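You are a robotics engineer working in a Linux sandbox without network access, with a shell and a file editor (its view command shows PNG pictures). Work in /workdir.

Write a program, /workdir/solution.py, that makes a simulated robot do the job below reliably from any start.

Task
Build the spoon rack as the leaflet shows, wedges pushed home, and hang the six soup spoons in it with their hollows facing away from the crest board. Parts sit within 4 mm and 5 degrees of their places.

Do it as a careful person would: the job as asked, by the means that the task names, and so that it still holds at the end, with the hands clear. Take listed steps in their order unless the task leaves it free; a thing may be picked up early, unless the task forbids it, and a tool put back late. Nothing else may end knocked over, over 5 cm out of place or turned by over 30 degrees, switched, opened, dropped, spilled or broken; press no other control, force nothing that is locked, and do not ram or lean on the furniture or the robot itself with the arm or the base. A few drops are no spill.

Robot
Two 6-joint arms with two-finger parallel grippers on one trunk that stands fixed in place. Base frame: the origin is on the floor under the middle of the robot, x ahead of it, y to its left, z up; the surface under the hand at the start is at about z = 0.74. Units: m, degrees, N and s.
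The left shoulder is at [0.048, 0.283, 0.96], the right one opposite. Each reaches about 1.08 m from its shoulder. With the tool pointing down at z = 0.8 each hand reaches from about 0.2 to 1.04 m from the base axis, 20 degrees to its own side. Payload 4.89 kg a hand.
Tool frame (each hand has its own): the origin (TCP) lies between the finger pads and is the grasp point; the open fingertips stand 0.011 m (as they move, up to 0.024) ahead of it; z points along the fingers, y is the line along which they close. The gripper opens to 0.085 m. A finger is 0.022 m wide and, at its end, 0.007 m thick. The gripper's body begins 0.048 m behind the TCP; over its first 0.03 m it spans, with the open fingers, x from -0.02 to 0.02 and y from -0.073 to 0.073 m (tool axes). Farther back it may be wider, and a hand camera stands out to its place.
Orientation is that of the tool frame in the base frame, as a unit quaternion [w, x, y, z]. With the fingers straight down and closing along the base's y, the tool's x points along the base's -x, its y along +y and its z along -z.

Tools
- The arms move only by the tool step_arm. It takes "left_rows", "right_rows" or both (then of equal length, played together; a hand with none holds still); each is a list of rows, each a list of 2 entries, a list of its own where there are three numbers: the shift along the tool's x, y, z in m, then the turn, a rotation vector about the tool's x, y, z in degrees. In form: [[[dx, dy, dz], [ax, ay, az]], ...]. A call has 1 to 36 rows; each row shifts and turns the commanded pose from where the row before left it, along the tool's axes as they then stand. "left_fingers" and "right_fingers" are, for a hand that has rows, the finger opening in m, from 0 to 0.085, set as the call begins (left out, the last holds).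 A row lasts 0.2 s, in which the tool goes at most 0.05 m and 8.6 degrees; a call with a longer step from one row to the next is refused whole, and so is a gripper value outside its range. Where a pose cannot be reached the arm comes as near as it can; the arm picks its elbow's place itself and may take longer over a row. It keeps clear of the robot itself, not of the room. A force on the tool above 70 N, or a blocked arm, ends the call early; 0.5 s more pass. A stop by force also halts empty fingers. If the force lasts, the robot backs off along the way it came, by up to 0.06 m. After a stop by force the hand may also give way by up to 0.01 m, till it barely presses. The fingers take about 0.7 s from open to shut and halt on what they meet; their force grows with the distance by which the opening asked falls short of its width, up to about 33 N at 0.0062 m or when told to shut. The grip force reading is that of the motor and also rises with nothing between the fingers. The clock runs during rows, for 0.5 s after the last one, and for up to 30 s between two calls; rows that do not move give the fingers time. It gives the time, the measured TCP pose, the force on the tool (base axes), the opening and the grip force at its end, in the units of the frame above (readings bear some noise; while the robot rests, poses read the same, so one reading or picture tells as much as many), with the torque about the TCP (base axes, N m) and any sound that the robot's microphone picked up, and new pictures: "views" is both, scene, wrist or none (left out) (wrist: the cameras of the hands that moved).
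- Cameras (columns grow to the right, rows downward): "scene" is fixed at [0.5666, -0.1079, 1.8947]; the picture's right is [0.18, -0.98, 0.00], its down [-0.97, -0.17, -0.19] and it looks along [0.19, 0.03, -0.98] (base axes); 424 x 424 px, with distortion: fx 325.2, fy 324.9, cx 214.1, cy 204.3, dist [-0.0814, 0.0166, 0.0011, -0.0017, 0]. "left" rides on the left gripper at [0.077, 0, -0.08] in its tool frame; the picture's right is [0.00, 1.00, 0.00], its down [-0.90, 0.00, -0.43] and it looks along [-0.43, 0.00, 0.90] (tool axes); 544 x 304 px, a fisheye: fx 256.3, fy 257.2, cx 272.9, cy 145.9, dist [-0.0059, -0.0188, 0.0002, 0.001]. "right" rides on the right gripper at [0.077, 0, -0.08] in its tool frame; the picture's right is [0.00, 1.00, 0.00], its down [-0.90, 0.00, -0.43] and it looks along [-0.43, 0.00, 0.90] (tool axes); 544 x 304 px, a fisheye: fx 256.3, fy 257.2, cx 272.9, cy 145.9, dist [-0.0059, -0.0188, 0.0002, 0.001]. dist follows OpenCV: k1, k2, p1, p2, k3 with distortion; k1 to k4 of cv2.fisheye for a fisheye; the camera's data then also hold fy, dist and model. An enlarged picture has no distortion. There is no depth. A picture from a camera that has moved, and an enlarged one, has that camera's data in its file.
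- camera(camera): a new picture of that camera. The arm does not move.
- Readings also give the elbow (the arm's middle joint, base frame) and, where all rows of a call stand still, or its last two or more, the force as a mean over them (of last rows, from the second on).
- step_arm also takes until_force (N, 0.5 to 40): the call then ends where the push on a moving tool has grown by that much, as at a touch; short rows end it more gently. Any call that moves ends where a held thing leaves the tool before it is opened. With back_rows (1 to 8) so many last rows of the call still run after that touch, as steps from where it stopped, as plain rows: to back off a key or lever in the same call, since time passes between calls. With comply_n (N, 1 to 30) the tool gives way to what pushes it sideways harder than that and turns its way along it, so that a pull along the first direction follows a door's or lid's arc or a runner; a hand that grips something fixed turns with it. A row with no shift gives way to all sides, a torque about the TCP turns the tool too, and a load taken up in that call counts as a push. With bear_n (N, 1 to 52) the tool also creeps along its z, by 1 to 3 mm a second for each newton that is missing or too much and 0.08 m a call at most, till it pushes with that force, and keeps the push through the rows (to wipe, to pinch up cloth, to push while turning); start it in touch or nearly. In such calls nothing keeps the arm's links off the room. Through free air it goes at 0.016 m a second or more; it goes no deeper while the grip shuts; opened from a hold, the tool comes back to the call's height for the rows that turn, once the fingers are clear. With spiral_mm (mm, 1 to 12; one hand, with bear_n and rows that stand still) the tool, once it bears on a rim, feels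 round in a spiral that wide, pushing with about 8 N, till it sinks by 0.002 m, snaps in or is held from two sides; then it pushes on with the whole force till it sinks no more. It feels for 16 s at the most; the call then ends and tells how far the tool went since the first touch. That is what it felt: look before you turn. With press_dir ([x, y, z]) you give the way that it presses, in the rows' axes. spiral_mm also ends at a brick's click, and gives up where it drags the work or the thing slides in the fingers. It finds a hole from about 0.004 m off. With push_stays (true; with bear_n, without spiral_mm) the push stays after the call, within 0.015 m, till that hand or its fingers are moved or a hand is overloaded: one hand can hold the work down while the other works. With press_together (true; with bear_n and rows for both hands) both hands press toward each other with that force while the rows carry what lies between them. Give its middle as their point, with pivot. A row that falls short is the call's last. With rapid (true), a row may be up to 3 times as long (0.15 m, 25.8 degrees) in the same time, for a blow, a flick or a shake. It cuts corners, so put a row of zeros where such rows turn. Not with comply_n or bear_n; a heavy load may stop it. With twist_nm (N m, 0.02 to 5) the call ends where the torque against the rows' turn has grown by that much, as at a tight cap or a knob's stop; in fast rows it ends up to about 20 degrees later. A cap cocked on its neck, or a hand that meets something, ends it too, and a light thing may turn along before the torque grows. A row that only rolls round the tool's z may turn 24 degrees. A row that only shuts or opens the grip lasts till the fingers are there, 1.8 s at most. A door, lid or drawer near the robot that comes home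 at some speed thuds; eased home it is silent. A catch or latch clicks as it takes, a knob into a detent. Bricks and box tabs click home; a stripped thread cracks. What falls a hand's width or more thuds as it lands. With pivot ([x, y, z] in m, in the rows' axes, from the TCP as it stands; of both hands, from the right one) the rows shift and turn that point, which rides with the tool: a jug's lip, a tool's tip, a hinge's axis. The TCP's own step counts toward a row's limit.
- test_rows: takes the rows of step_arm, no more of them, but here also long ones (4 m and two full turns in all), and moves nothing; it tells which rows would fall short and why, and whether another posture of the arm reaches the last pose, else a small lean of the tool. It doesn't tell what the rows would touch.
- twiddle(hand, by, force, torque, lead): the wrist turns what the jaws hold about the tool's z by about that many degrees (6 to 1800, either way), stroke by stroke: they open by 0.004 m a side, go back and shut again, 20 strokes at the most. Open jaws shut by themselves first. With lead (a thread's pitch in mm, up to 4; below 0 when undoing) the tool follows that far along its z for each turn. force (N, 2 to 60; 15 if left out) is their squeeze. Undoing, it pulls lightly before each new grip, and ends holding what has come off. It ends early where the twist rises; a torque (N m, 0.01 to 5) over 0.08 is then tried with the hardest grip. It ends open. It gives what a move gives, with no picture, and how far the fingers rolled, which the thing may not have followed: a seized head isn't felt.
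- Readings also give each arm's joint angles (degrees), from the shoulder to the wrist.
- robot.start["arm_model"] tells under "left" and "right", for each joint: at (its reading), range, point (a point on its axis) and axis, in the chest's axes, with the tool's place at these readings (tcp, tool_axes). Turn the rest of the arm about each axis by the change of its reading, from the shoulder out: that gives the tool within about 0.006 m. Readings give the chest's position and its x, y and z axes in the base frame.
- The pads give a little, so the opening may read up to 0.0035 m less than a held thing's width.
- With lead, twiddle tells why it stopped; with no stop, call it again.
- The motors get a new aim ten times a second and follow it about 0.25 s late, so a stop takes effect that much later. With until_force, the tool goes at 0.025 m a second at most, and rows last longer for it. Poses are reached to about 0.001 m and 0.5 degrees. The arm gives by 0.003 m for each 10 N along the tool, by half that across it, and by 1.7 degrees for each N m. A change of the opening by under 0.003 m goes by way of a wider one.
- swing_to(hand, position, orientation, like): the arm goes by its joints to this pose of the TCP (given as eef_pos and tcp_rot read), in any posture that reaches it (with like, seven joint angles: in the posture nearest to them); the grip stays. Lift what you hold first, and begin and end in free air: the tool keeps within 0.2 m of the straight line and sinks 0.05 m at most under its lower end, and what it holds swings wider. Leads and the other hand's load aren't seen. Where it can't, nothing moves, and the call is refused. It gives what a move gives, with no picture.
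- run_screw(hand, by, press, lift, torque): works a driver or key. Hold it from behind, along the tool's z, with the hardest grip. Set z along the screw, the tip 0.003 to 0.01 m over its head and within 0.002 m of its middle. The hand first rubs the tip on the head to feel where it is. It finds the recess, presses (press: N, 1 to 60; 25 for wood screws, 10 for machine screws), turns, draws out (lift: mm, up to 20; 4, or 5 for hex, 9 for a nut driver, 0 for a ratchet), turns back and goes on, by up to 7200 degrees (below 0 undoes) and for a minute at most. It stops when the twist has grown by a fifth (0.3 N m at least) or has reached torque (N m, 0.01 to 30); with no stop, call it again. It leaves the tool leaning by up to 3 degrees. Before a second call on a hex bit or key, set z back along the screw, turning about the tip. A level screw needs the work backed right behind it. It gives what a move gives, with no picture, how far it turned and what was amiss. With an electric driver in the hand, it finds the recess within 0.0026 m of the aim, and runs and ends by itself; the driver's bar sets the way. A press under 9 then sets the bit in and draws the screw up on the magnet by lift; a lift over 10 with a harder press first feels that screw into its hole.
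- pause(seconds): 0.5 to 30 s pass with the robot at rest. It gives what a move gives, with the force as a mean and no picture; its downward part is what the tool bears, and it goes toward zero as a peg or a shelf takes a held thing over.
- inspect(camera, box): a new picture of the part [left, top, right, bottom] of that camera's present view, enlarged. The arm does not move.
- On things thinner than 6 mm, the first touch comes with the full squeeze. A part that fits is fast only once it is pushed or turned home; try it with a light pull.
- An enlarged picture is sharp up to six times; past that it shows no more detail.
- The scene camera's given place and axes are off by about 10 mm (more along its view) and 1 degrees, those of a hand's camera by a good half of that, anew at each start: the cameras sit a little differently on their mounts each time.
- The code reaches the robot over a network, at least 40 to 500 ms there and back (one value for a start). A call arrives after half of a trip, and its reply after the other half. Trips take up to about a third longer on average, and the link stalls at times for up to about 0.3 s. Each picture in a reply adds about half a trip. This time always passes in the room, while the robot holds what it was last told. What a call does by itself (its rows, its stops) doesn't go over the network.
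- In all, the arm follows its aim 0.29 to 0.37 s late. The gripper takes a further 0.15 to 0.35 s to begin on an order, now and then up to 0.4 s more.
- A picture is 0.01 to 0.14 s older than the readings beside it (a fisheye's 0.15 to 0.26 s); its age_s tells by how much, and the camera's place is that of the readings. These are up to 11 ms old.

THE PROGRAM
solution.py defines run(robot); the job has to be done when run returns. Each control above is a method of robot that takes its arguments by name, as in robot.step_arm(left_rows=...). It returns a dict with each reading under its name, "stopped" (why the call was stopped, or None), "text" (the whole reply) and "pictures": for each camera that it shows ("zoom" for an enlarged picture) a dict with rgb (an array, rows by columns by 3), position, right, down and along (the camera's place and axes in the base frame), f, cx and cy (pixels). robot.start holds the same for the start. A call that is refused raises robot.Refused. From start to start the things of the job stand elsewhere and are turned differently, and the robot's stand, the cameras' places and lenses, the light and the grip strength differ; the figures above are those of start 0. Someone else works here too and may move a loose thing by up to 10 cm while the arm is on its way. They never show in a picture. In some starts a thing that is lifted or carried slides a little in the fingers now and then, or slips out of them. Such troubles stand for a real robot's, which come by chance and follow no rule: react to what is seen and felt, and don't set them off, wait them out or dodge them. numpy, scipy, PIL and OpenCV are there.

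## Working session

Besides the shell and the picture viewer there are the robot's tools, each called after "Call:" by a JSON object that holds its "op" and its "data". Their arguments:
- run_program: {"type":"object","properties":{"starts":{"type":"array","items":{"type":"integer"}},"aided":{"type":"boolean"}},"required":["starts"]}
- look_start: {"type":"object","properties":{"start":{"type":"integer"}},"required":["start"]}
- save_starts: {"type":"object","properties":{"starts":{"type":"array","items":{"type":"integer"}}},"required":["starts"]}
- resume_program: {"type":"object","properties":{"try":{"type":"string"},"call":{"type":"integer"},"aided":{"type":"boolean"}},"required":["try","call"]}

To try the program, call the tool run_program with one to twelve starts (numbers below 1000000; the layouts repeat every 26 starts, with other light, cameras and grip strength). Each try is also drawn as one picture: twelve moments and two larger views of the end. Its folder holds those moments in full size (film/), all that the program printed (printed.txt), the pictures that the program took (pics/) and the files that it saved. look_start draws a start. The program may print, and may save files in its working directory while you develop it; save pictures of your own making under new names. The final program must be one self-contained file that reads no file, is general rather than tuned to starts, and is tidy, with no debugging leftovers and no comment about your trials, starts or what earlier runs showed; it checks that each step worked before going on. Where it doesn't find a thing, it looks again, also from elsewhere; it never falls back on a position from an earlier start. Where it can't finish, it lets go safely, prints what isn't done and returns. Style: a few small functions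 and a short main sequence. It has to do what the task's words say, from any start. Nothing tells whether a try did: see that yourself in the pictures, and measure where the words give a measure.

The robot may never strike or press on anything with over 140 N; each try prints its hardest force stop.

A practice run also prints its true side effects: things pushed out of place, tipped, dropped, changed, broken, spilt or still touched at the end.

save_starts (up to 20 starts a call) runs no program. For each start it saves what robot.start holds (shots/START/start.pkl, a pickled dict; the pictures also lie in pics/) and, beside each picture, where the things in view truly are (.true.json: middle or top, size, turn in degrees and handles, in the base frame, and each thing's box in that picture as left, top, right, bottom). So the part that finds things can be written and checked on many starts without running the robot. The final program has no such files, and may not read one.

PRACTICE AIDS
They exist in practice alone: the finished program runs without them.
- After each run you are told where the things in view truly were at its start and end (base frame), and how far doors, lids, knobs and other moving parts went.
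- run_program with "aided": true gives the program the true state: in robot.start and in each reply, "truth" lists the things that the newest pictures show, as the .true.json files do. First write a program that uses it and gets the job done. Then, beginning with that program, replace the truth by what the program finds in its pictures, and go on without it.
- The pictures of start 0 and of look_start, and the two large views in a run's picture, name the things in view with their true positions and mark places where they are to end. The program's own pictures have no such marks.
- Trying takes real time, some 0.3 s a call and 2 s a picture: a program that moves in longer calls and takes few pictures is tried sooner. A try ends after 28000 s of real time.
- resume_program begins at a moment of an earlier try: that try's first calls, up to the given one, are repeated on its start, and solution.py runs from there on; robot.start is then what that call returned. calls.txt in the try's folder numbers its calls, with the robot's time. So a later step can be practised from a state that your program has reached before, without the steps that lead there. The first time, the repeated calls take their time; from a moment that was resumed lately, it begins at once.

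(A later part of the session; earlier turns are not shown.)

View /workdir/tmp/m0.png

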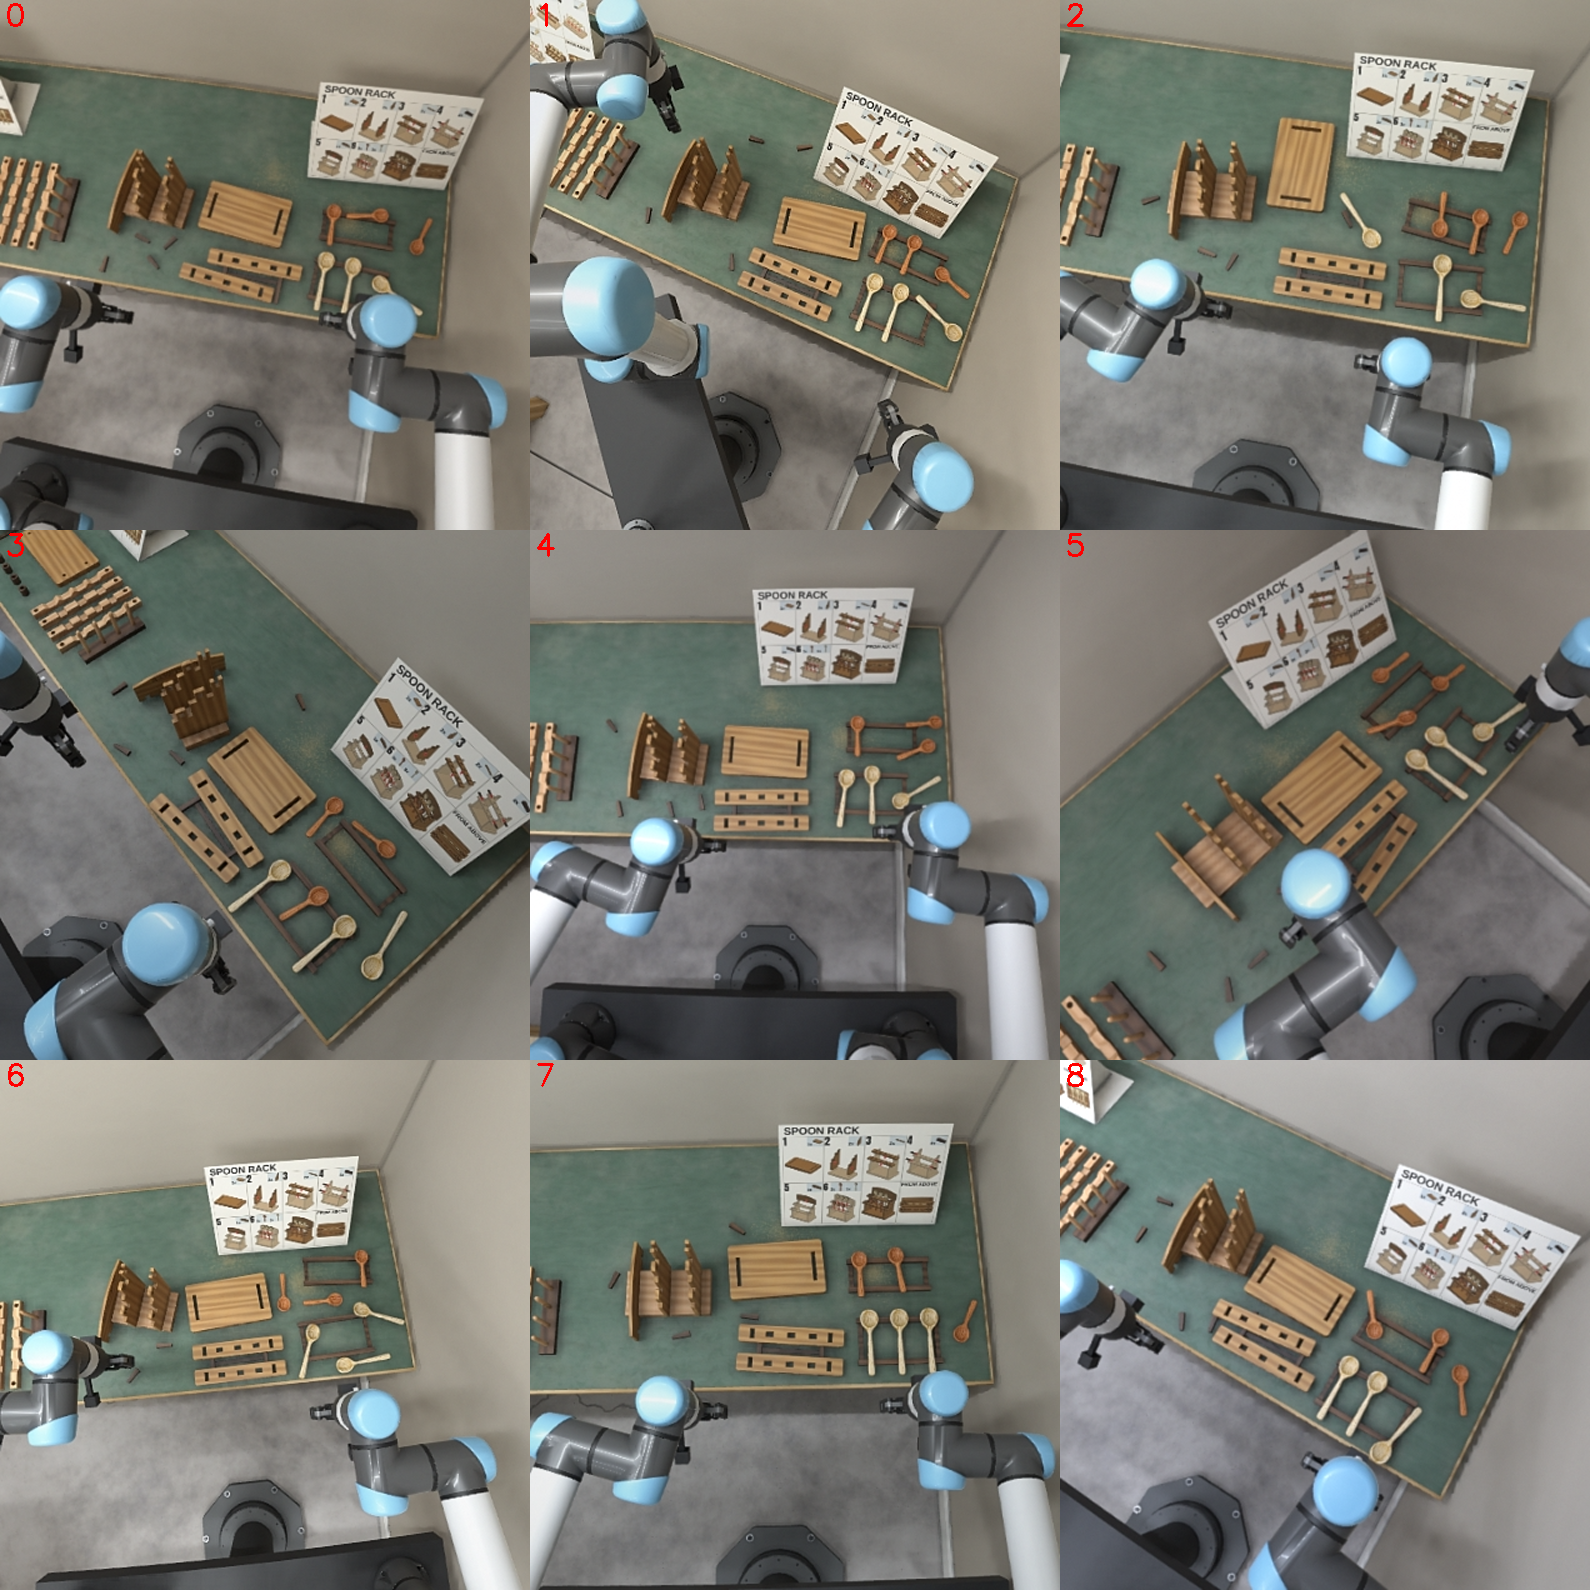

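View /workdir/tmp/m1.png

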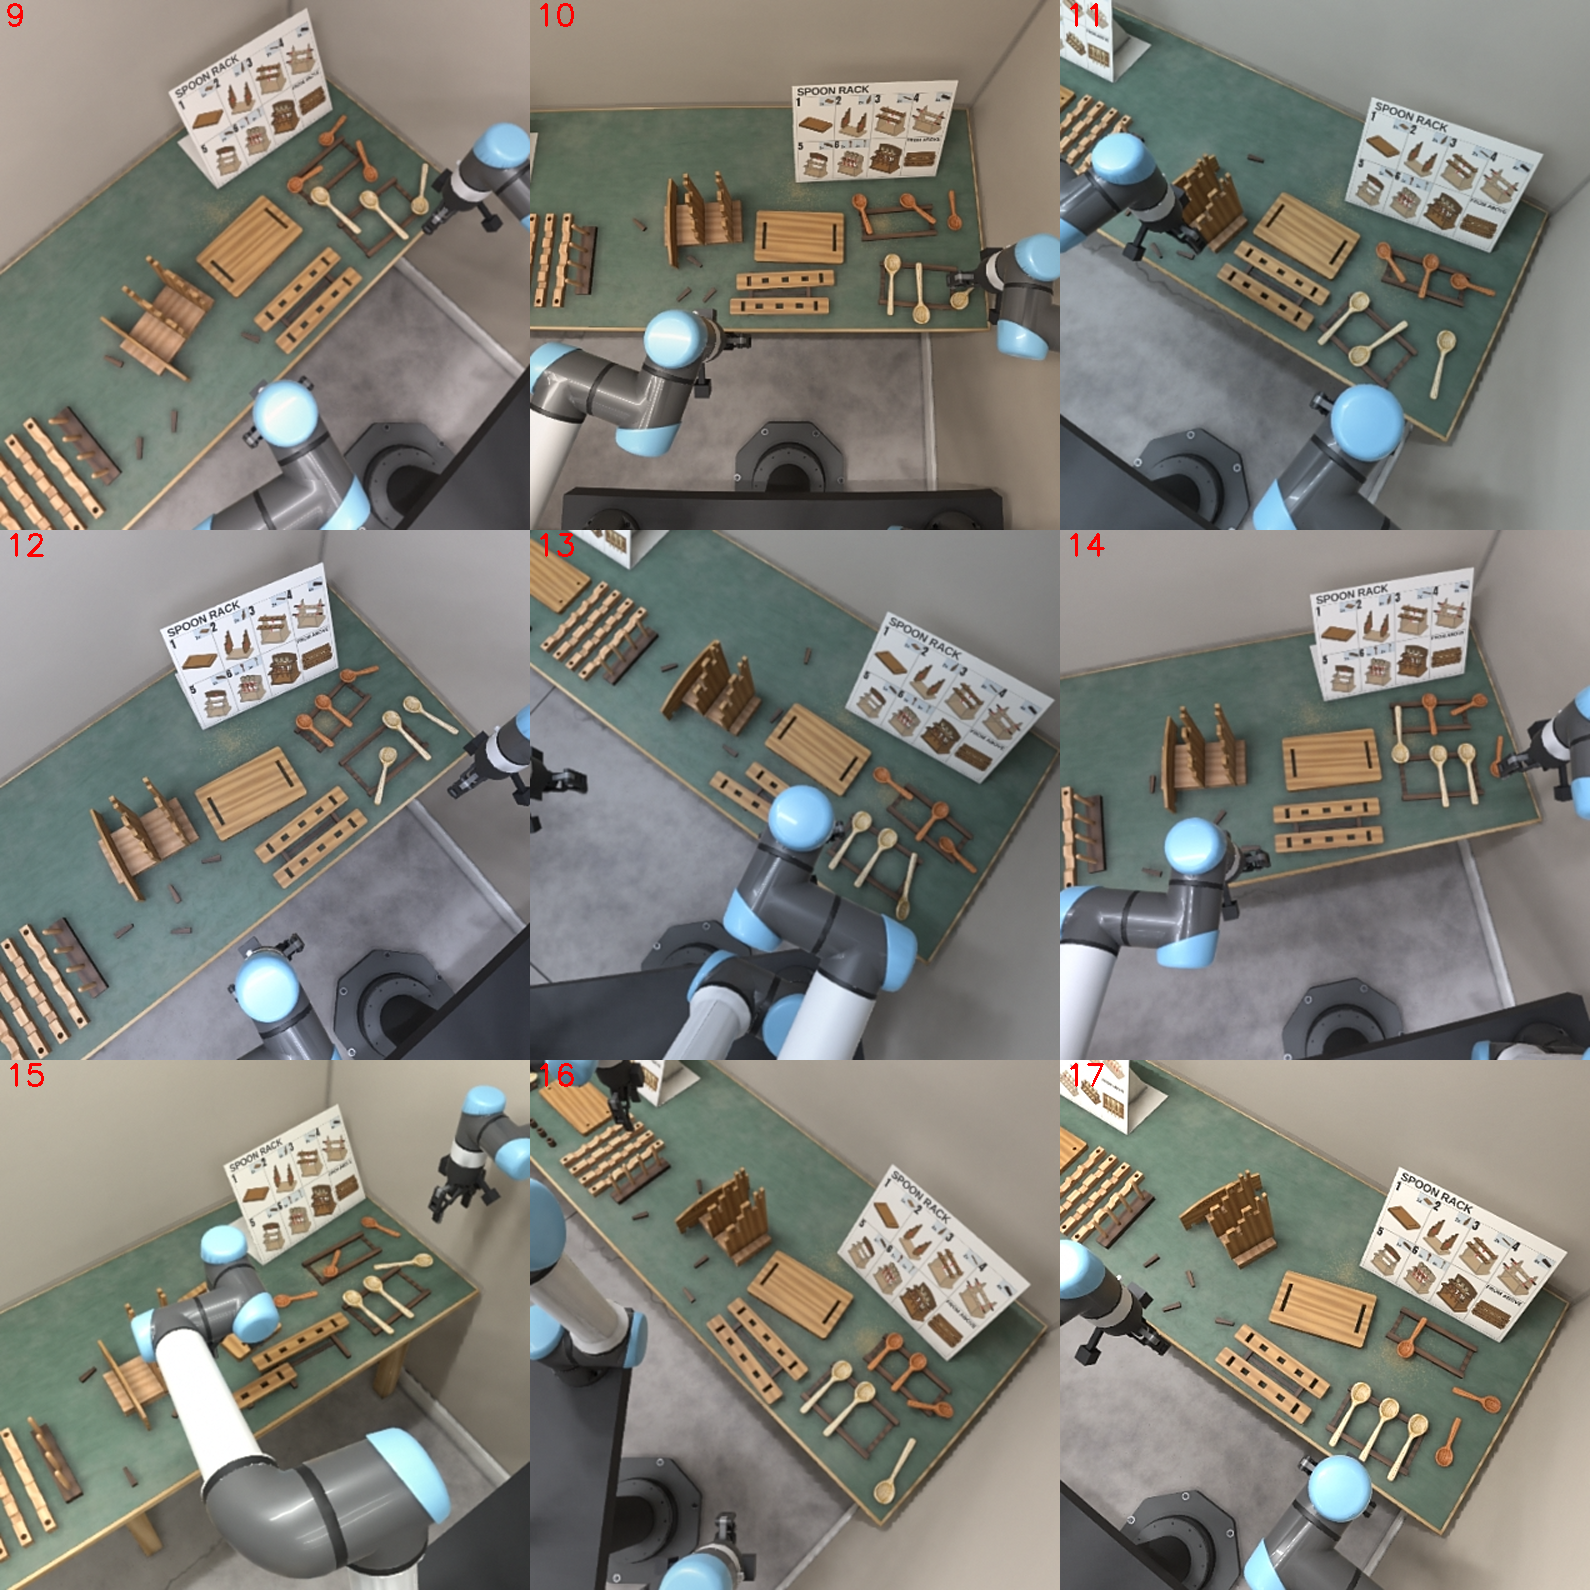

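View /workdir/tmp/m2.png

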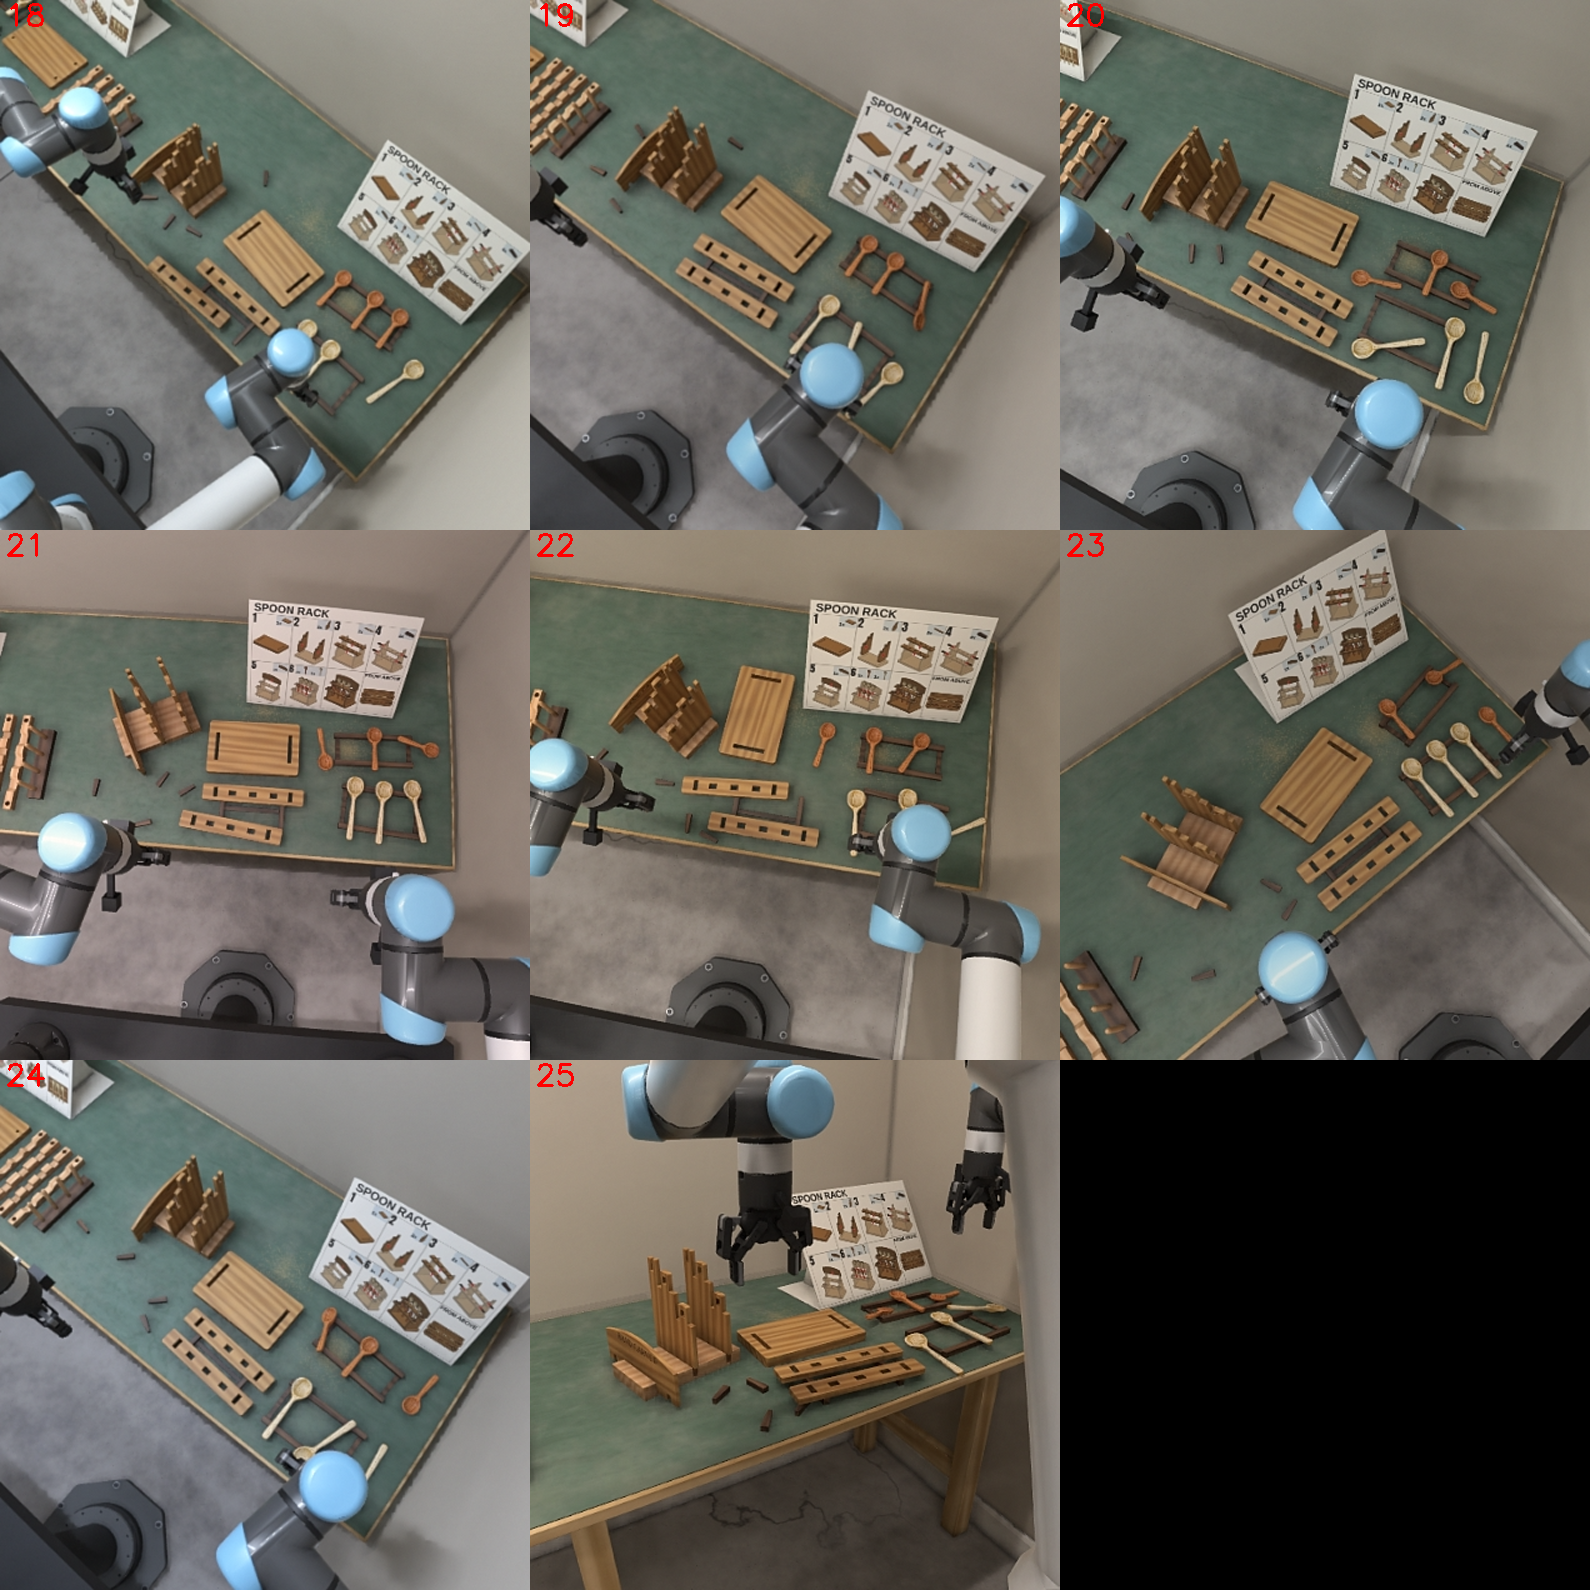

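```bash
cd /workdir; cat > solution.py <<'E'
import numpy as np, time
from PIL import Image
def run(robot):
    print([m for m in dir(robot) if not m.startswith('_')])
    boxes={'leaf':[195,40,345,190],'l1':[195,55,275,135],'l2':[262,55,342,135],'l3':[195,80,275,160],'l4':[262,80,342,160],
      'stand':[80,95,170,185],'foot':[160,140,250,230],'spoons':[250,140,360,250]}
    for k,b in boxes.items():
        t=time.time()
        r=robot.inspect(camera='scene',box=b)
        p=r['pictures']['zoom']
        print(k,time.time()-t,{a:(v if a!='rgb' else v.shape) for a,v in p.items()},r['text'])
E
```

```text
(no output)
```

Call:
{"op": "run_program", "data": {"starts": [21]}}

```text
start 21: the program ran to its end; ended at 2 s after 8 calls; force stops 0; side effects: none; picture: runs/004_start21/film.png
truly, at the start (base frame, m): rack foot middle [0.869, -0.016, 0.751], turned -88.0 degrees; rack side middle [0.956, 0.191, 0.852], turned -63.0 degrees; rack side middle [0.92, 0.263, 0.852], turned -63.0 degrees; rack shelf middle [0.643, 0.025, 0.76], turned -96.0 degrees; wedge middle [0.764, 0.225, 0.746], turned 148.0 degrees; wedge middle [0.637, 0.264, 0.746], turned -71.0 degrees; rack shelf middle [0.736, -0.026, 0.76], turned -90.0 degrees; wedge middle [0.725, 0.409, 0.746], turned -1.0 degrees; wedge middle [0.738, 0.155, 0.746], turned 124.0 degrees; crest board middle [0.882, 0.333, 0.791], turned 27.0 degrees; short cherry soup spoon middle [0.884, -0.208, 0.746], turned -168.0 degrees; short cherry soup spoon middle [0.892, -0.349, 0.76], turned 3.0 degrees; short cherry soup spoon middle [0.915, -0.474, 0.754], turned -104.0 degrees; long ash soup spoon middle [0.722, -0.294, 0.76], turned -4.0 degrees; long ash soup spoon middle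 [0.716, -0.372, 0.76], turned -4.0 degrees; long ash soup spoon middle [0.726, -0.468, 0.76], turned 14.0 degrees
truly, at the end (base frame, m): rack foot middle [0.869, -0.016, 0.751], turned -88.0 degrees; rack side middle [0.956, 0.191, 0.852], turned -63.0 degrees; rack side middle [0.92, 0.263, 0.852], turned -63.0 degrees; rack shelf middle [0.643, 0.025, 0.76], turned -96.0 degrees; wedge middle [0.764, 0.225, 0.746], turned 148.0 degrees; wedge middle [0.637, 0.264, 0.746], turned -71.0 degrees; rack shelf middle [0.736, -0.026, 0.76], turned -90.0 degrees; wedge middle [0.725, 0.409, 0.746], turned -1.0 degrees; wedge middle [0.738, 0.155, 0.746], turned 124.0 degrees; crest board middle [0.882, 0.333, 0.791], turned 27.0 degrees; short cherry soup spoon middle [0.884, -0.208, 0.746], turned -168.0 degrees; short cherry soup spoon middle [0.892, -0.349, 0.76], turned 3.0 degrees; short cherry soup spoon middle [0.915, -0.474, 0.754], turned -104.0 degrees; long ash soup spoon middle [0.722, -0.294, 0.76], turned -4.0 degrees; long ash soup spoon middle [0.716, -0.372, 0.76], turned -4.0 degrees; long ash soup spoon middle [0.726, -0.468, 0.76], turned 14.0 degrees
0.973 , -0.0772, -0.2175]), 'along': array([ 0.2168,  0.0172, -0.9761]), 'f': 924.0, 'cx': 53.8, 'cy': 462.8, 'age_s': 0.099, 'rgb': (424, 424, 3)} 2.72 times; it has an f, cx and cy of its own
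l1 0.9098875522613525 {'position': array([ 0.5016, -0.0925,  1.8821]), 'right': array([ 0.0791, -0.9969,  0.    ]), 'down': array([-0.973 , -0.0772, -0.2175]), 'along': array([ 0.2168,  0.0172, -0.9761]), 'f': 1738.0, 'cx': 101.9, 'cy': 780.2, 'age_s': 0.124, 'rgb': (424, 424, 3)} 5.12 times; it has an f, cx and cy of its own
l2 0.8536620140075684 {'position': array([ 0.5016, -0.0925,  1.8821]), 'right': array([ 0.0791, -0.9969,  0.    ]), 'down': array([-0.973 , -0.0772, -0.2175]), 'along': array([ 0.2168,  0.0172, -0.9761]), 'f': 1710.5, 'cx': -241.8, 'cy': 775.5, 'age_s': 0.099, 'rgb': (424, 424, 3)} 5.04 times; it has an f, cx and cy of its own
l3 0.9379012584686279 {'position': array([ 0.5016, -0.0925,  1.8821]), 'right': array([ 0.0791, -0.9969,  0.    ]), 'down': array([-0.973 , -0.0772, -0.2175]), 'along': array([ 0.2168,  0.0172, -0.9761]), 'f': 1758.8, 'cx': 101.6, 'cy': 653.8, 'age_s': 0.131, 'rgb': (424, 424, 3)} 5.18 times; it has an f, cx and cy of its own
l4 0.7475504875183105 {'position': array([ 0.5016, -0.0925,  1.8821]), 'right': array([ 0.0791, -0.9969,  0.    ]), 'down': array([-0.973 , -0.0772, -0.2175]), 'along': array([ 0.2168,  0.0172, -0.9761]), 'f': 1730.6, 'cx': -244.9, 'cy': 650.4, 'age_s': 0.119, 'rgb': (424, 424, 3)} 5.09 times; it has an f, cx and cy of its own
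stand 0.8292396068572998 {'position': array([ 0.5016, -0.0925,  1.8821]), 'right': array([ 0.0791, -0.9969,  0.    ]), 'down': array([-0.973 , -0.0772, -0.2175]), 'along': array([ 0.2168,  0.0172, -0.9761]), 'f': 1556.2, 'cx': 626.1, 'cy': 512.2, 'age_s': 0.111, 'rgb': (424, 424, 3)} 4.58 times; it has an f, cx and cy of its own
foot 0.8211643695831299 {'position': array([ 0.5016, -0.0925,  1.8821]), 'right': array([ 0.0791, -0.9969,  0.    ]), 'down': array([-0.973 , -0.0772, -0.2175]), 'along': array([ 0.2168,  0.0172, -0.9761]), 'f': 1592.9, 'cx': 254.8, 'cy': 303.1, 'age_s': 0.102, 'rgb': (424, 424, 3)} 4.69 times; it has an f, cx and cy of its own
spoons 1.0534191131591797 {'position': array([ 0.5016, -0.0925,  1.8821]), 'right': array([ 0.0791, -0.9969,  0.    ]), 'down': array([-0.973 , -0.0772, -0.2175]), 'along': array([ 0.2168,  0.0172, -0.9761]), 'f': 1274.8, 'cx': -135.1, 'cy': 248.0, 'age_s': 0.1, 'rgb': (424, 424, 3)} 3.75 times; it has an f, cx and cy of its own
```

```bash
cd /workdir; ls -R runs/004_start21; head -c 600 runs/004_start21/printed.txt; cat runs/004_start21/calls.txt; cat > tmp/mo.py <<'E'
import sys
from PIL import Image
# mo.py out cols scale files...
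out=sys.argv[1];cols=int(sys.argv[2]);sc=float(sys.argv[3]);fs=sys.argv[4:]
ims=[Image.open(f).convert('RGB') for f in fs]
ims=[i.resize((int(i.width*sc),int(i.height*sc)),Image.BICUBIC) for i in ims]
w=max(i.width for i in ims);h=max(i.height for i in ims)
W=Image.new('RGB',(w*cols,h*((len(ims)+cols-1)//cols)))
for k,i in enumerate(ims): W.paste(i,(k%cols*w,k//cols*h))
W.save(out)
E
python3 tmp/mo.py tmp/a.png 2 1.8 runs/004_start21/pics/00[2-5]*zoom*.png
```

```text
runs/004_start21:
calls.txt
film
film.png
pics
printed.txt
solution.py

runs/004_start21/film:
00_0s.png
01_0s.png
02_0s.png
03_0s.png
04_0s.png
05_0s.png
06_2s.png
07_2s.png
08_2s.png
09_2s.png
10_2s.png
11_2s.png

runs/004_start21/pics:
000_left.json
000_left.png
000_right.json
000_right.png
000_scene.json
000_scene.png
001_zoom.json
001_zoom.png
002_zoom.json
002_zoom.png
003_zoom.json
003_zoom.png
004_zoom.json
004_zoom.png
005_zoom.json
005_zoom.png
006_zoom.json
006_zoom.png
007_zoom.json
007_zoom.png
008_zoom.json
008_zoom.png
['Refused', 'start']
leaf 1.0945870876312256 {'position': array([ 0.5016, -0.0925,  1.8821]), 'right': array([ 0.0791, -0.9969,  0.    ]), 'down': array([-0.973 , -0.0772, -0.2175]), 'along': array([ 0.2168,  0.0172, -0.9761]), 'f': 924.0, 'cx': 53.8, 'cy': 462.8, 'age_s': 0.099, 'rgb': (424, 424, 3)} 2.72 times; it has an f, cx and cy of its own
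l1 0.9098875522613525 {'position': array([ 0.5016, -0.0925,  1.8821]), 'right': array([ 0.0791, -0.9969,  0.    ]), 'down': array([-0.973 , -0.0772, -0.2175]), 'along': array([ 0.2168,  0.0172, -0.9761]), 'f': 1738.0, 'cx': 101.9, 'cy': 780.2, 'age_s'1 0.1 s inspect
2 0.4 s inspect
3 0.8 s inspect
4 1.1 s inspect
5 1.4 s inspect
6 1.7 s inspect
7 2.0 s inspect
8 2.3 s inspect
```

View /workdir/tmp/a.png

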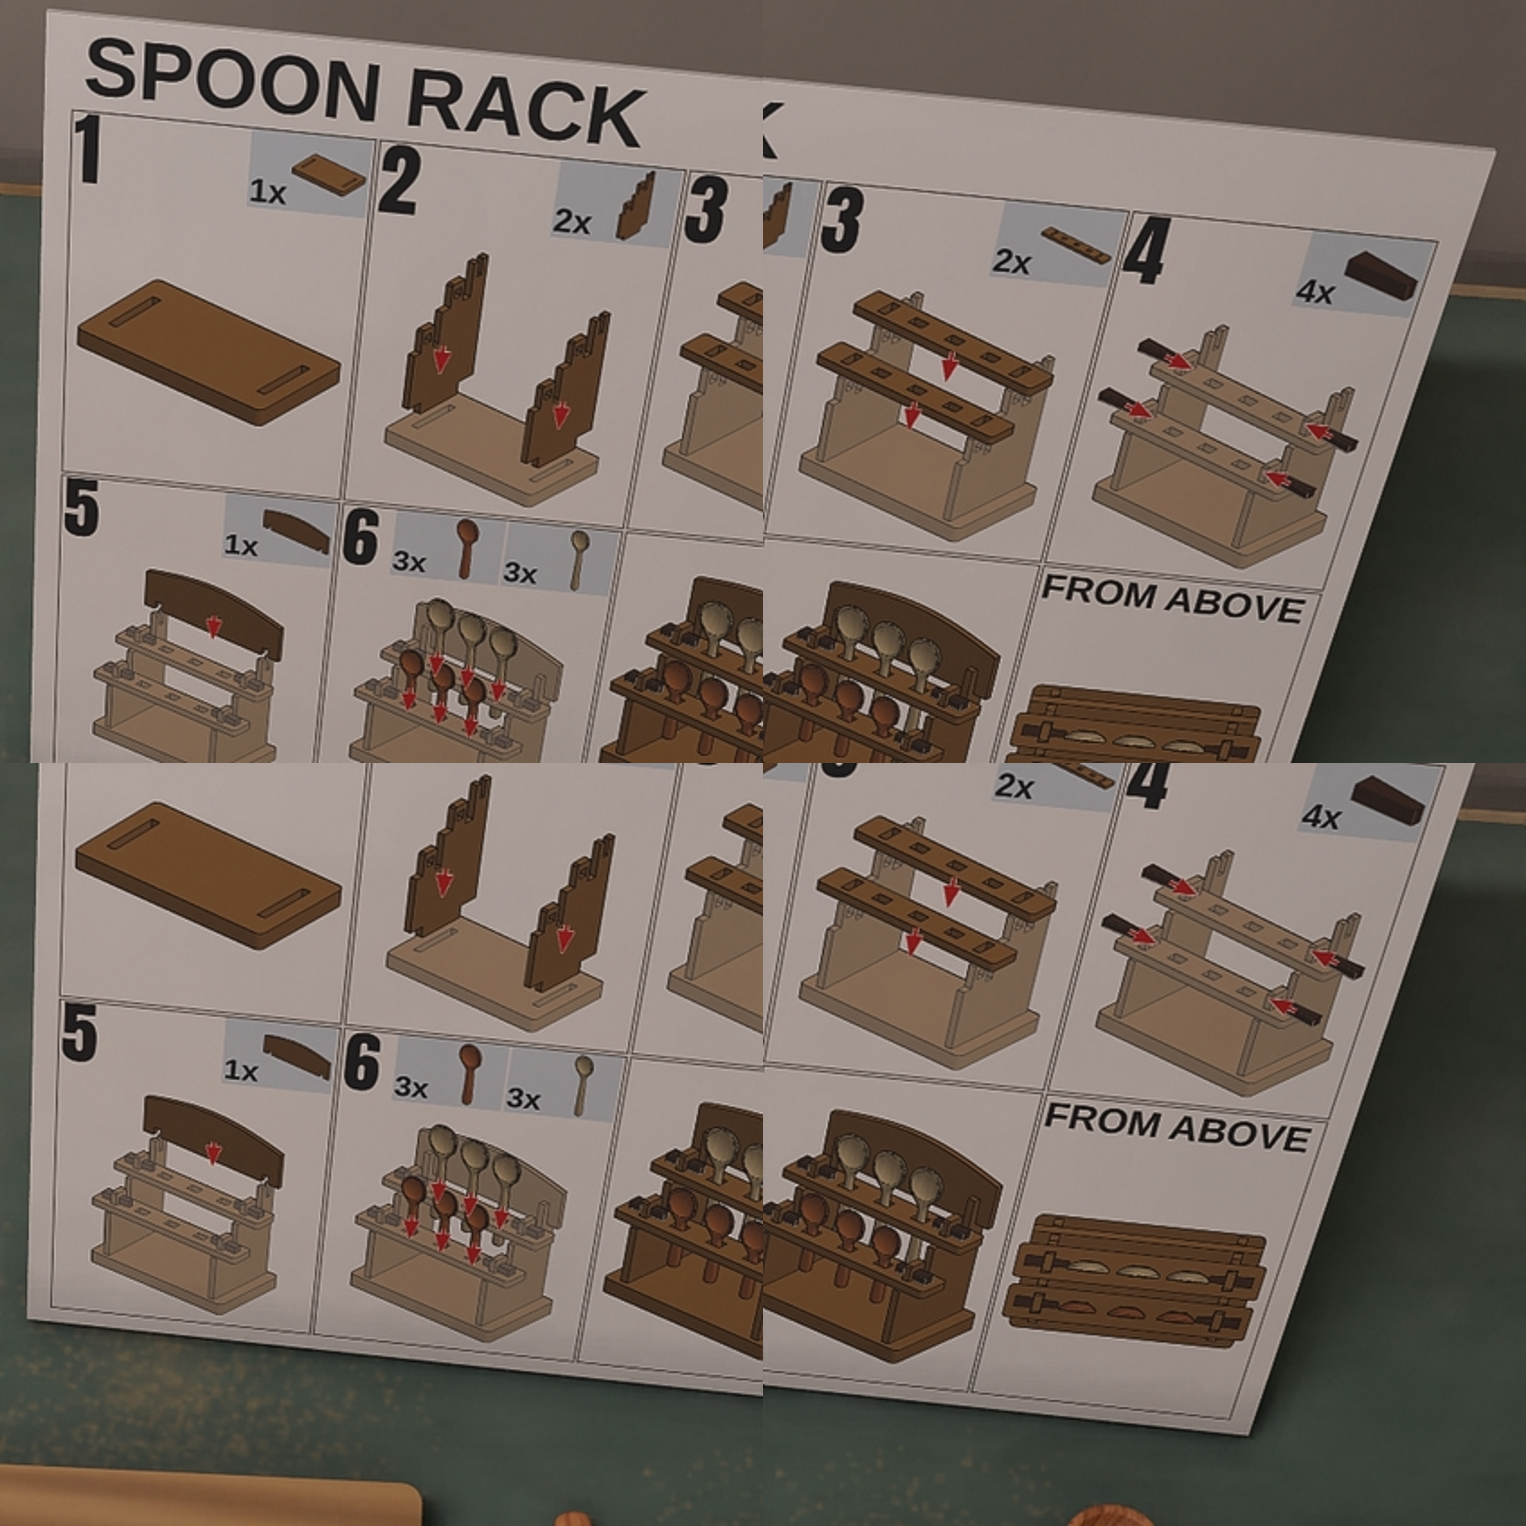

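```bash
cd /workdir; python3 tmp/mo.py tmp/a.png 3 1.25 runs/004_start21/pics/00[6-8]*zoom*.png; python3 - <<'E'
import json,pickle
d=pickle.load(open('/workdir/shots/21/start.pkl','rb'))
print(d['arm_model'])
for s in range(26):
    T={}
    for c in ['scene','left','right']:
        for t in json.load(open(f'/workdir/shots/{s}/pics/000_{c}.true.json'))['things']:
            T[(t['name'],tuple(t['centre']))]=t
    ab={'rack foot':'F','rack side':'S','rack shelf':'H','wedge':'W','crest board':'C','short cherry soup spoon':'s','long ash soup spoon':'l'}
    print(s,' '.join(f"{ab[k[0]]}({t['centre'][0]:.2f},{t['centre'][1]:.2f},{t['yaw']:.0f}{','+str(t['tilt']) if t['tilt'] else ''})" for k,t in sorted(T.items())))
E
```

```text
{'left': {'at': [13.58, 5.06, 0.0, 96.92, 102.01, 89.99, 13.59], 'range': [[-170.0, 170.0], [-95.0, 112.0], [0.0, 0.0], [2.0, 164.0], [-66.0, 273.0], [-170.0, 170.0], [-175.0, 175.0]], 'point': [[0.06, 0.42, 0.0], [0.0276, 0.2859, 0.0], [0.0276, 0.2859, 0.0], [0.0948, 0.4044, 0.4233], [0.4675, 0.3144, 0.3419], [0.4377, 0.1909, 0.3419], [0.535, 0.1674, 0.242]], 'axis': [[0.0, 0.0, -1.0], [0.2347, 0.9721, 0.0], [0.0, 0.0, 0.0], [0.2347, 0.9721, 0.0], [-0.2347, -0.9721, 0.0], [0.9721, -0.2347, 0.0003], [-0.0003, 0.0003, 1.0]], 'slides': [False, False, False, False, False, False, False], 'tcp': [0.535, 0.1674, 0.0999], 'tool_axes': [[-1.0, -0.0002, -0.0003], [-0.0002, 1.0, -0.0003], [0.0003, -0.0003, -1.0]]}, 'right': {'at': [2.15, -6.81, 0.0, 106.11, 99.31, 89.99, 2.16], 'range': [[-170.0, 170.0], [-95.0, 112.0], [0.0, 0.0], [2.0, 164.0], [-66.0, 273.0], [-170.0, 170.0], [-175.0, 175.0]], 'point': [[0.06, -0.42, 0.0], [0.0548, -0.2821, 0.0], [0.0548, -0.2821, 0.0], [0.0094, -0.4149, 0.422], [0.396, -0.4004, 0.3586], [0.3912, -0.2734, 0.3586], [0.4911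, -0.2697, 0.2587]], 'axis': [[0.0, 0.0, 1.0], [-0.0376, 0.9993, 0.0], [0.0, 0.0, 0.0], [-0.0376, 0.9993, 0.0], [0.0376, -0.9993, 0.0], [-0.9993, -0.0376, -0.0001], [0.0001, 0.0003, -1.0]], 'slides': [False, False, False, False, False, False, False], 'tcp': [0.4912, -0.2696, 0.1166], 'tool_axes': [[-1.0, 0.0001, -0.0001], [0.0001, 1.0, 0.0003], [0.0001, 0.0003, -1.0]]}}
0 C(0.91,0.39,-5) l(0.73,-0.45,64,3) l(0.73,-0.30,-3) l(0.74,-0.22,-3) F(0.90,0.03,84) H(0.69,0.04,-96,6) H(0.76,-0.03,-92) S(0.89,0.23,-95) S(0.90,0.30,-95) s(0.91,-0.23,0) s(0.92,-0.50,159) s(0.95,-0.33,-80) W(0.69,0.41,174) W(0.71,0.27,50) W(0.78,0.23,-34) W(0.78,0.32,70)
1 C(0.29,0.86,51) l(0.67,0.34,48) l(0.72,0.29,48) l(0.84,0.23,-65,8) F(0.62,0.59,-33) H(0.46,0.44,-44) H(0.51,0.49,-44) S(0.35,0.82,-39) S(0.42,0.77,-39) s(0.78,0.48,45) s(0.83,0.42,45) s(0.92,0.30,119,6) W(0.16,0.81,68) W(0.35,0.59,-111) W(0.55,0.93,140) W(0.68,0.86,167)
2 C(0.88,0.26,5) l(0.72,-0.57,90,3) l(0.74,-0.44,3) l(0.89,-0.20,-139) F(1.01,-0.03,-178) H(0.68,-0.16,-90) H(0.76,-0.16,-90) S(0.89,0.18,-85) S(0.90,0.10,-85) s(0.90,-0.51,-6) s(0.92,-0.61,-17) s(0.93,-0.41,180,3) W(0.72,0.10,-18) W(0.73,0.17,77) W(0.85,0.35,117) W(0.88,-0.18,32)
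3 C(0.85,0.32,-15) l(0.68,-0.23,0,5) l(0.71,-0.42,0) l(0.82,-0.51,-164) F(0.84,-0.03,-89) H(0.63,-0.04,97) H(0.71,-0.05,-94) S(0.81,0.17,-105) S(0.83,0.25,-105) s(0.73,-0.33,-9,9) s(0.90,-0.20,9) s(0.96,-0.31,-81) W(0.62,0.26,-69) W(0.71,0.42,4) W(0.71,0.16,-82) W(1.06,0.08,69)
4 C(0.81,0.34,-5) l(0.70,-0.25,-8) l(0.71,-0.34,0) l(0.73,-0.47,120,6) F(0.84,-0.02,-92) H(0.62,-0.02,-89) H(0.70,-0.02,-89) S(0.80,0.18,-95) S(0.81,0.26,-95) s(0.85,-0.47,-67) s(0.89,-0.30,0) s(0.94,-0.50,-80,13) W(0.66,0.40,-166) W(0.66,0.25,20) W(0.69,0.16,-169) W(0.91,0.45,40)
5 C(0.91,0.28,-1) l(0.68,-0.48,80,3) l(0.69,-0.25,4) l(0.70,-0.33,4) F(0.87,-0.05,89) H(0.65,0.00,99) H(0.74,-0.04,-92) S(0.91,0.12,-91) S(0.91,0.20,-91) s(0.84,-0.48,87,11) s(0.86,-0.28,-120,17) s(0.97,-0.41,87) W(0.70,0.31,-93) W(0.70,0.40,144) W(0.75,0.17,46) W(0.85,0.46,-180)
6 C(0.93,0.33,-15) l(0.67,-0.42,95) l(0.72,-0.25,-21,21) l(0.81,-0.48,70,9) F(0.90,-0.02,-86) H(0.68,-0.04,-89) H(0.75,-0.04,-89) S(0.89,0.17,-105) S(0.91,0.25,-105) s(0.87,-0.32,-90) s(0.91,-0.20,177) s(0.96,-0.46,-4) W(0.70,0.28,-42) W(0.75,0.36,152) W(0.78,0.45,-158) W(0.78,0.18,88)
7 C(0.89,0.34,0) l(0.74,-0.26,0) l(0.74,-0.42,0) l(0.74,-0.34,0) F(0.94,-0.02,-87) H(0.69,-0.05,-94) H(0.76,-0.06,-94) S(0.89,0.18,-90) S(0.89,0.26,-90) s(0.80,-0.52,153) s(0.93,-0.24,1) s(0.94,-0.35,9) W(0.77,0.23,-76) W(0.82,0.05,-95) W(0.93,0.41,-24) W(1.07,0.08,54)
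8 C(0.85,0.31,9) l(0.66,-0.42,165,8) l(0.68,-0.24,1) l(0.69,-0.32,1) F(0.85,-0.03,-90) H(0.66,-0.05,-88) H(0.72,-0.01,96) S(0.86,0.23,-81) S(0.87,0.15,-81) s(0.83,-0.51,32) s(0.88,-0.40,0) s(0.89,-0.23,-142,22) W(0.63,0.19,35) W(0.67,0.12,15) W(0.78,0.43,6) W(0.89,0.43,97)
9 C(0.85,0.28,12) l(0.67,-0.54,121,10) l(0.68,-0.40,-3) l(0.78,-0.31,0) F(0.87,-0.08,-87) H(0.63,-0.09,-90) H(0.70,-0.09,-90) S(0.86,0.20,-78) S(0.88,0.13,-78) s(0.83,-0.48,154,15) s(0.91,-0.33,84,30) s(0.96,-0.50,100) W(0.68,0.34,-43) W(0.69,0.44,-40) W(0.70,0.08,-155) W(0.89,0.36,-157)
10 C(0.88,0.32,4) l(0.69,-0.38,179) l(0.70,-0.53,133,14) l(0.71,-0.30,-5) F(0.85,-0.04,-92) H(0.65,0.01,-89) H(0.72,-0.00,93) S(0.89,0.23,-86) S(0.89,0.16,-86) s(0.91,-0.23,17) s(0.93,-0.39,50) s(0.93,-0.50,180) W(0.68,0.21,-40) W(0.68,0.28,-45) W(0.78,0.26,54) W(0.89,0.43,-130)
11 C(0.79,0.33,-12) l(0.70,-0.33,155) l(0.71,-0.23,-13) l(0.73,-0.49,13) F(0.86,-0.03,-91) H(0.66,-0.03,-91) H(0.73,-0.03,-91) S(0.76,0.17,-102) S(0.78,0.25,-102) s(0.90,-0.26,57,39) s(0.92,-0.36,12) s(0.95,-0.47,103,5) W(0.62,0.29,68) W(0.65,0.22,-78) W(0.68,0.44,3) W(0.99,0.23,100)
12 C(0.92,0.36,-7) l(0.68,-0.29,-56,17) l(0.72,-0.42,2) l(0.72,-0.52,18) F(0.85,0.01,-98) H(0.63,-0.04,-90) H(0.70,-0.04,-90) S(0.90,0.20,-97) S(0.91,0.28,-97) s(0.88,-0.23,10) s(0.89,-0.31,10) s(0.94,-0.44,75,9) W(0.68,0.35,-121) W(0.76,0.31,174) W(0.77,0.45,86) W(0.78,0.19,-113)
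13 C(0.90,-0.25,-42) l(0.27,-0.73,156,40) l(0.35,-0.66,-43) l(0.41,-0.60,-43) F(0.66,-0.56,-134) H(0.54,-0.38,48) H(0.54,-0.47,-136) S(0.80,-0.37,-132) S(0.85,-0.31,-132) s(0.33,-0.88,39,28) s(0.42,-0.82,-49) s(0.54,-0.75,41,4) W(0.70,-0.33,-134) W(0.78,-0.47,-46) W(0.95,-0.58,-21) W(0.97,-0.18,98)
14 C(0.92,0.30,-7) l(0.74,-0.47,-7) l(0.75,-0.39,-7) l(0.89,-0.31,168) F(0.85,-0.11,-95) H(0.64,-0.06,-97) H(0.72,-0.07,-97) S(0.90,0.14,-97) S(0.91,0.22,-97) s(0.78,-0.57,156) s(0.93,-0.41,-7) s(0.94,-0.53,-74,7) W(0.65,0.39,-115) W(0.66,0.14,83) W(0.76,0.20,-44) W(0.88,0.37,-7)
15 C(0.85,0.36,-1) l(0.69,-0.26,5) l(0.70,-0.34,5) l(0.77,-0.47,-116) F(0.90,0.04,-172) H(0.67,0.14,88,1) H(0.72,-0.07,-93) S(0.85,0.20,-91) S(0.85,0.28,-91) s(0.85,-0.14,72) s(0.88,-0.30,127,13) s(0.92,-0.51,24) W(0.66,0.45,-179) W(0.67,0.14,180,1) W(0.74,0.28,126) W(0.95,0.42,104)
16 C(0.35,0.89,40) l(0.66,0.36,46) l(0.72,0.30,46) l(0.83,0.16,-123) F(0.60,0.61,-34) H(0.45,0.43,-51) H(0.51,0.49,-47) S(0.40,0.82,-50) S(0.45,0.76,-50) s(0.81,0.45,46) s(0.87,0.40,46) s(0.92,0.31,-9,22) W(0.12,0.87,21) W(0.29,0.97,101) W(0.29,0.61,-51) W(0.32,0.71,44)
17 C(0.97,0.37,-21) l(0.69,-0.25,5) l(0.69,-0.33,5) l(0.70,-0.40,5) F(0.88,-0.04,-72) H(0.63,-0.04,-91) H(0.70,-0.04,-91) S(0.91,0.22,-111) S(0.94,0.29,-111) s(0.77,-0.49,-171) s(0.90,-0.49,-78) s(0.94,-0.28,-179) W(0.65,0.29,-35) W(0.70,0.15,109) W(0.72,0.43,-12) W(0.74,0.30,59)
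18 C(0.84,0.34,-2) l(0.70,-0.29,2) l(0.70,-0.37,2) l(0.82,-0.54,-12) F(0.84,-0.09,-94) H(0.62,0.00,94,5) H(0.70,-0.10,-88) S(0.84,0.18,-92) S(0.84,0.26,-92) s(0.89,-0.26,1) s(0.91,-0.36,6) s(0.91,-0.44,6) W(0.71,0.20,14) W(0.73,0.29,132) W(0.74,0.12,102) W(1.00,0.10,41)
19 C(0.83,0.34,0) l(0.67,-0.47,-12) l(0.70,-0.38,-167) l(0.71,-0.27,-2) F(0.87,-0.04,-95) H(0.65,-0.06,-85) H(0.73,-0.05,-85) S(0.84,0.18,-90) S(0.84,0.26,-90) s(0.91,-0.46,-162,46) s(0.92,-0.27,0) s(0.92,-0.34,0) W(0.67,0.33,76) W(0.72,0.44,-80) W(0.87,0.43,68) W(1.00,0.19,85)
20 C(0.88,0.31,-1) l(0.71,-0.35,121) l(0.75,-0.48,5) l(0.76,-0.56,-173) F(0.91,-0.04,-89) H(0.68,-0.10,-95) H(0.76,-0.11,-95) S(0.87,0.15,-91) S(0.88,0.23,-91) s(0.85,-0.27,103) s(0.90,-0.50,82) s(0.92,-0.39,-1) W(0.68,0.33,-127) W(0.72,0.17,28) W(0.75,0.11,37) W(0.78,0.40,-177)
21 C(0.88,0.33,27) l(0.72,-0.37,-4) l(0.72,-0.29,-4) l(0.73,-0.47,14,1) F(0.87,-0.02,-88) H(0.64,0.03,-96) H(0.74,-0.03,-90) S(0.92,0.26,-63) S(0.96,0.19,-63) s(0.88,-0.21,-168) s(0.89,-0.35,3) s(0.92,-0.47,-104,14) W(0.64,0.26,-71) W(0.72,0.41,-1) W(0.74,0.15,124) W(0.76,0.23,148)
22 C(0.94,0.28,-31) l(0.70,-0.29,4,13) l(0.72,-0.55,121,8) l(0.72,-0.41,-4) F(0.94,-0.01,-3) H(0.64,-0.07,-90) H(0.74,0.01,-85,6) S(0.86,0.15,-121) S(0.90,0.21,-121) s(0.89,-0.19,-10) s(0.89,-0.31,0) s(0.90,-0.42,-27) W(0.60,0.06,72) W(0.63,0.12,5) W(0.72,0.20,91) W(0.76,0.38,-28)
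23 C(0.92,0.27,27) l(0.74,-0.46,-2) l(0.74,-0.38,-2) l(0.75,-0.30,-2) F(0.92,-0.11,-74) H(0.69,-0.08,-90) H(0.77,-0.08,-90) S(0.96,0.20,-63) S(1.00,0.13,-63) s(0.76,-0.56,0) s(0.92,-0.36,-3) s(0.95,-0.56,89,5) W(0.73,0.12,109) W(0.74,0.34,-113) W(0.80,0.12,-155) W(0.84,0.44,-49)
24 C(0.94,0.33,3) l(0.70,-0.50,-177) l(0.70,-0.38,160) l(0.71,-0.26,0) F(0.87,-0.02,-92) H(0.66,-0.06,-95) H(0.74,-0.06,-95) S(0.95,0.25,-87) S(0.96,0.17,-87) s(0.91,-0.33,-5) s(0.92,-0.22,18,41) s(0.94,-0.50,172) W(0.66,0.15,62) W(0.73,0.17,-44) W(0.76,0.48,80) W(0.77,0.32,-45)
25 C(0.87,0.33,14) l(0.67,-0.22,-5,13) l(0.71,-0.35,3) l(0.78,-0.47,-105,9) F(0.88,-0.02,90) H(0.65,-0.01,-97) H(0.72,-0.02,-97) S(0.89,0.26,-76) S(0.91,0.18,-76) s(0.87,-0.24,-65,15) s(0.89,-0.48,102,4) s(0.89,-0.34,-2) W(0.64,0.19,140) W(0.65,0.12,-53) W(0.75,0.15,-161) W(0.75,0.23,-52)
```

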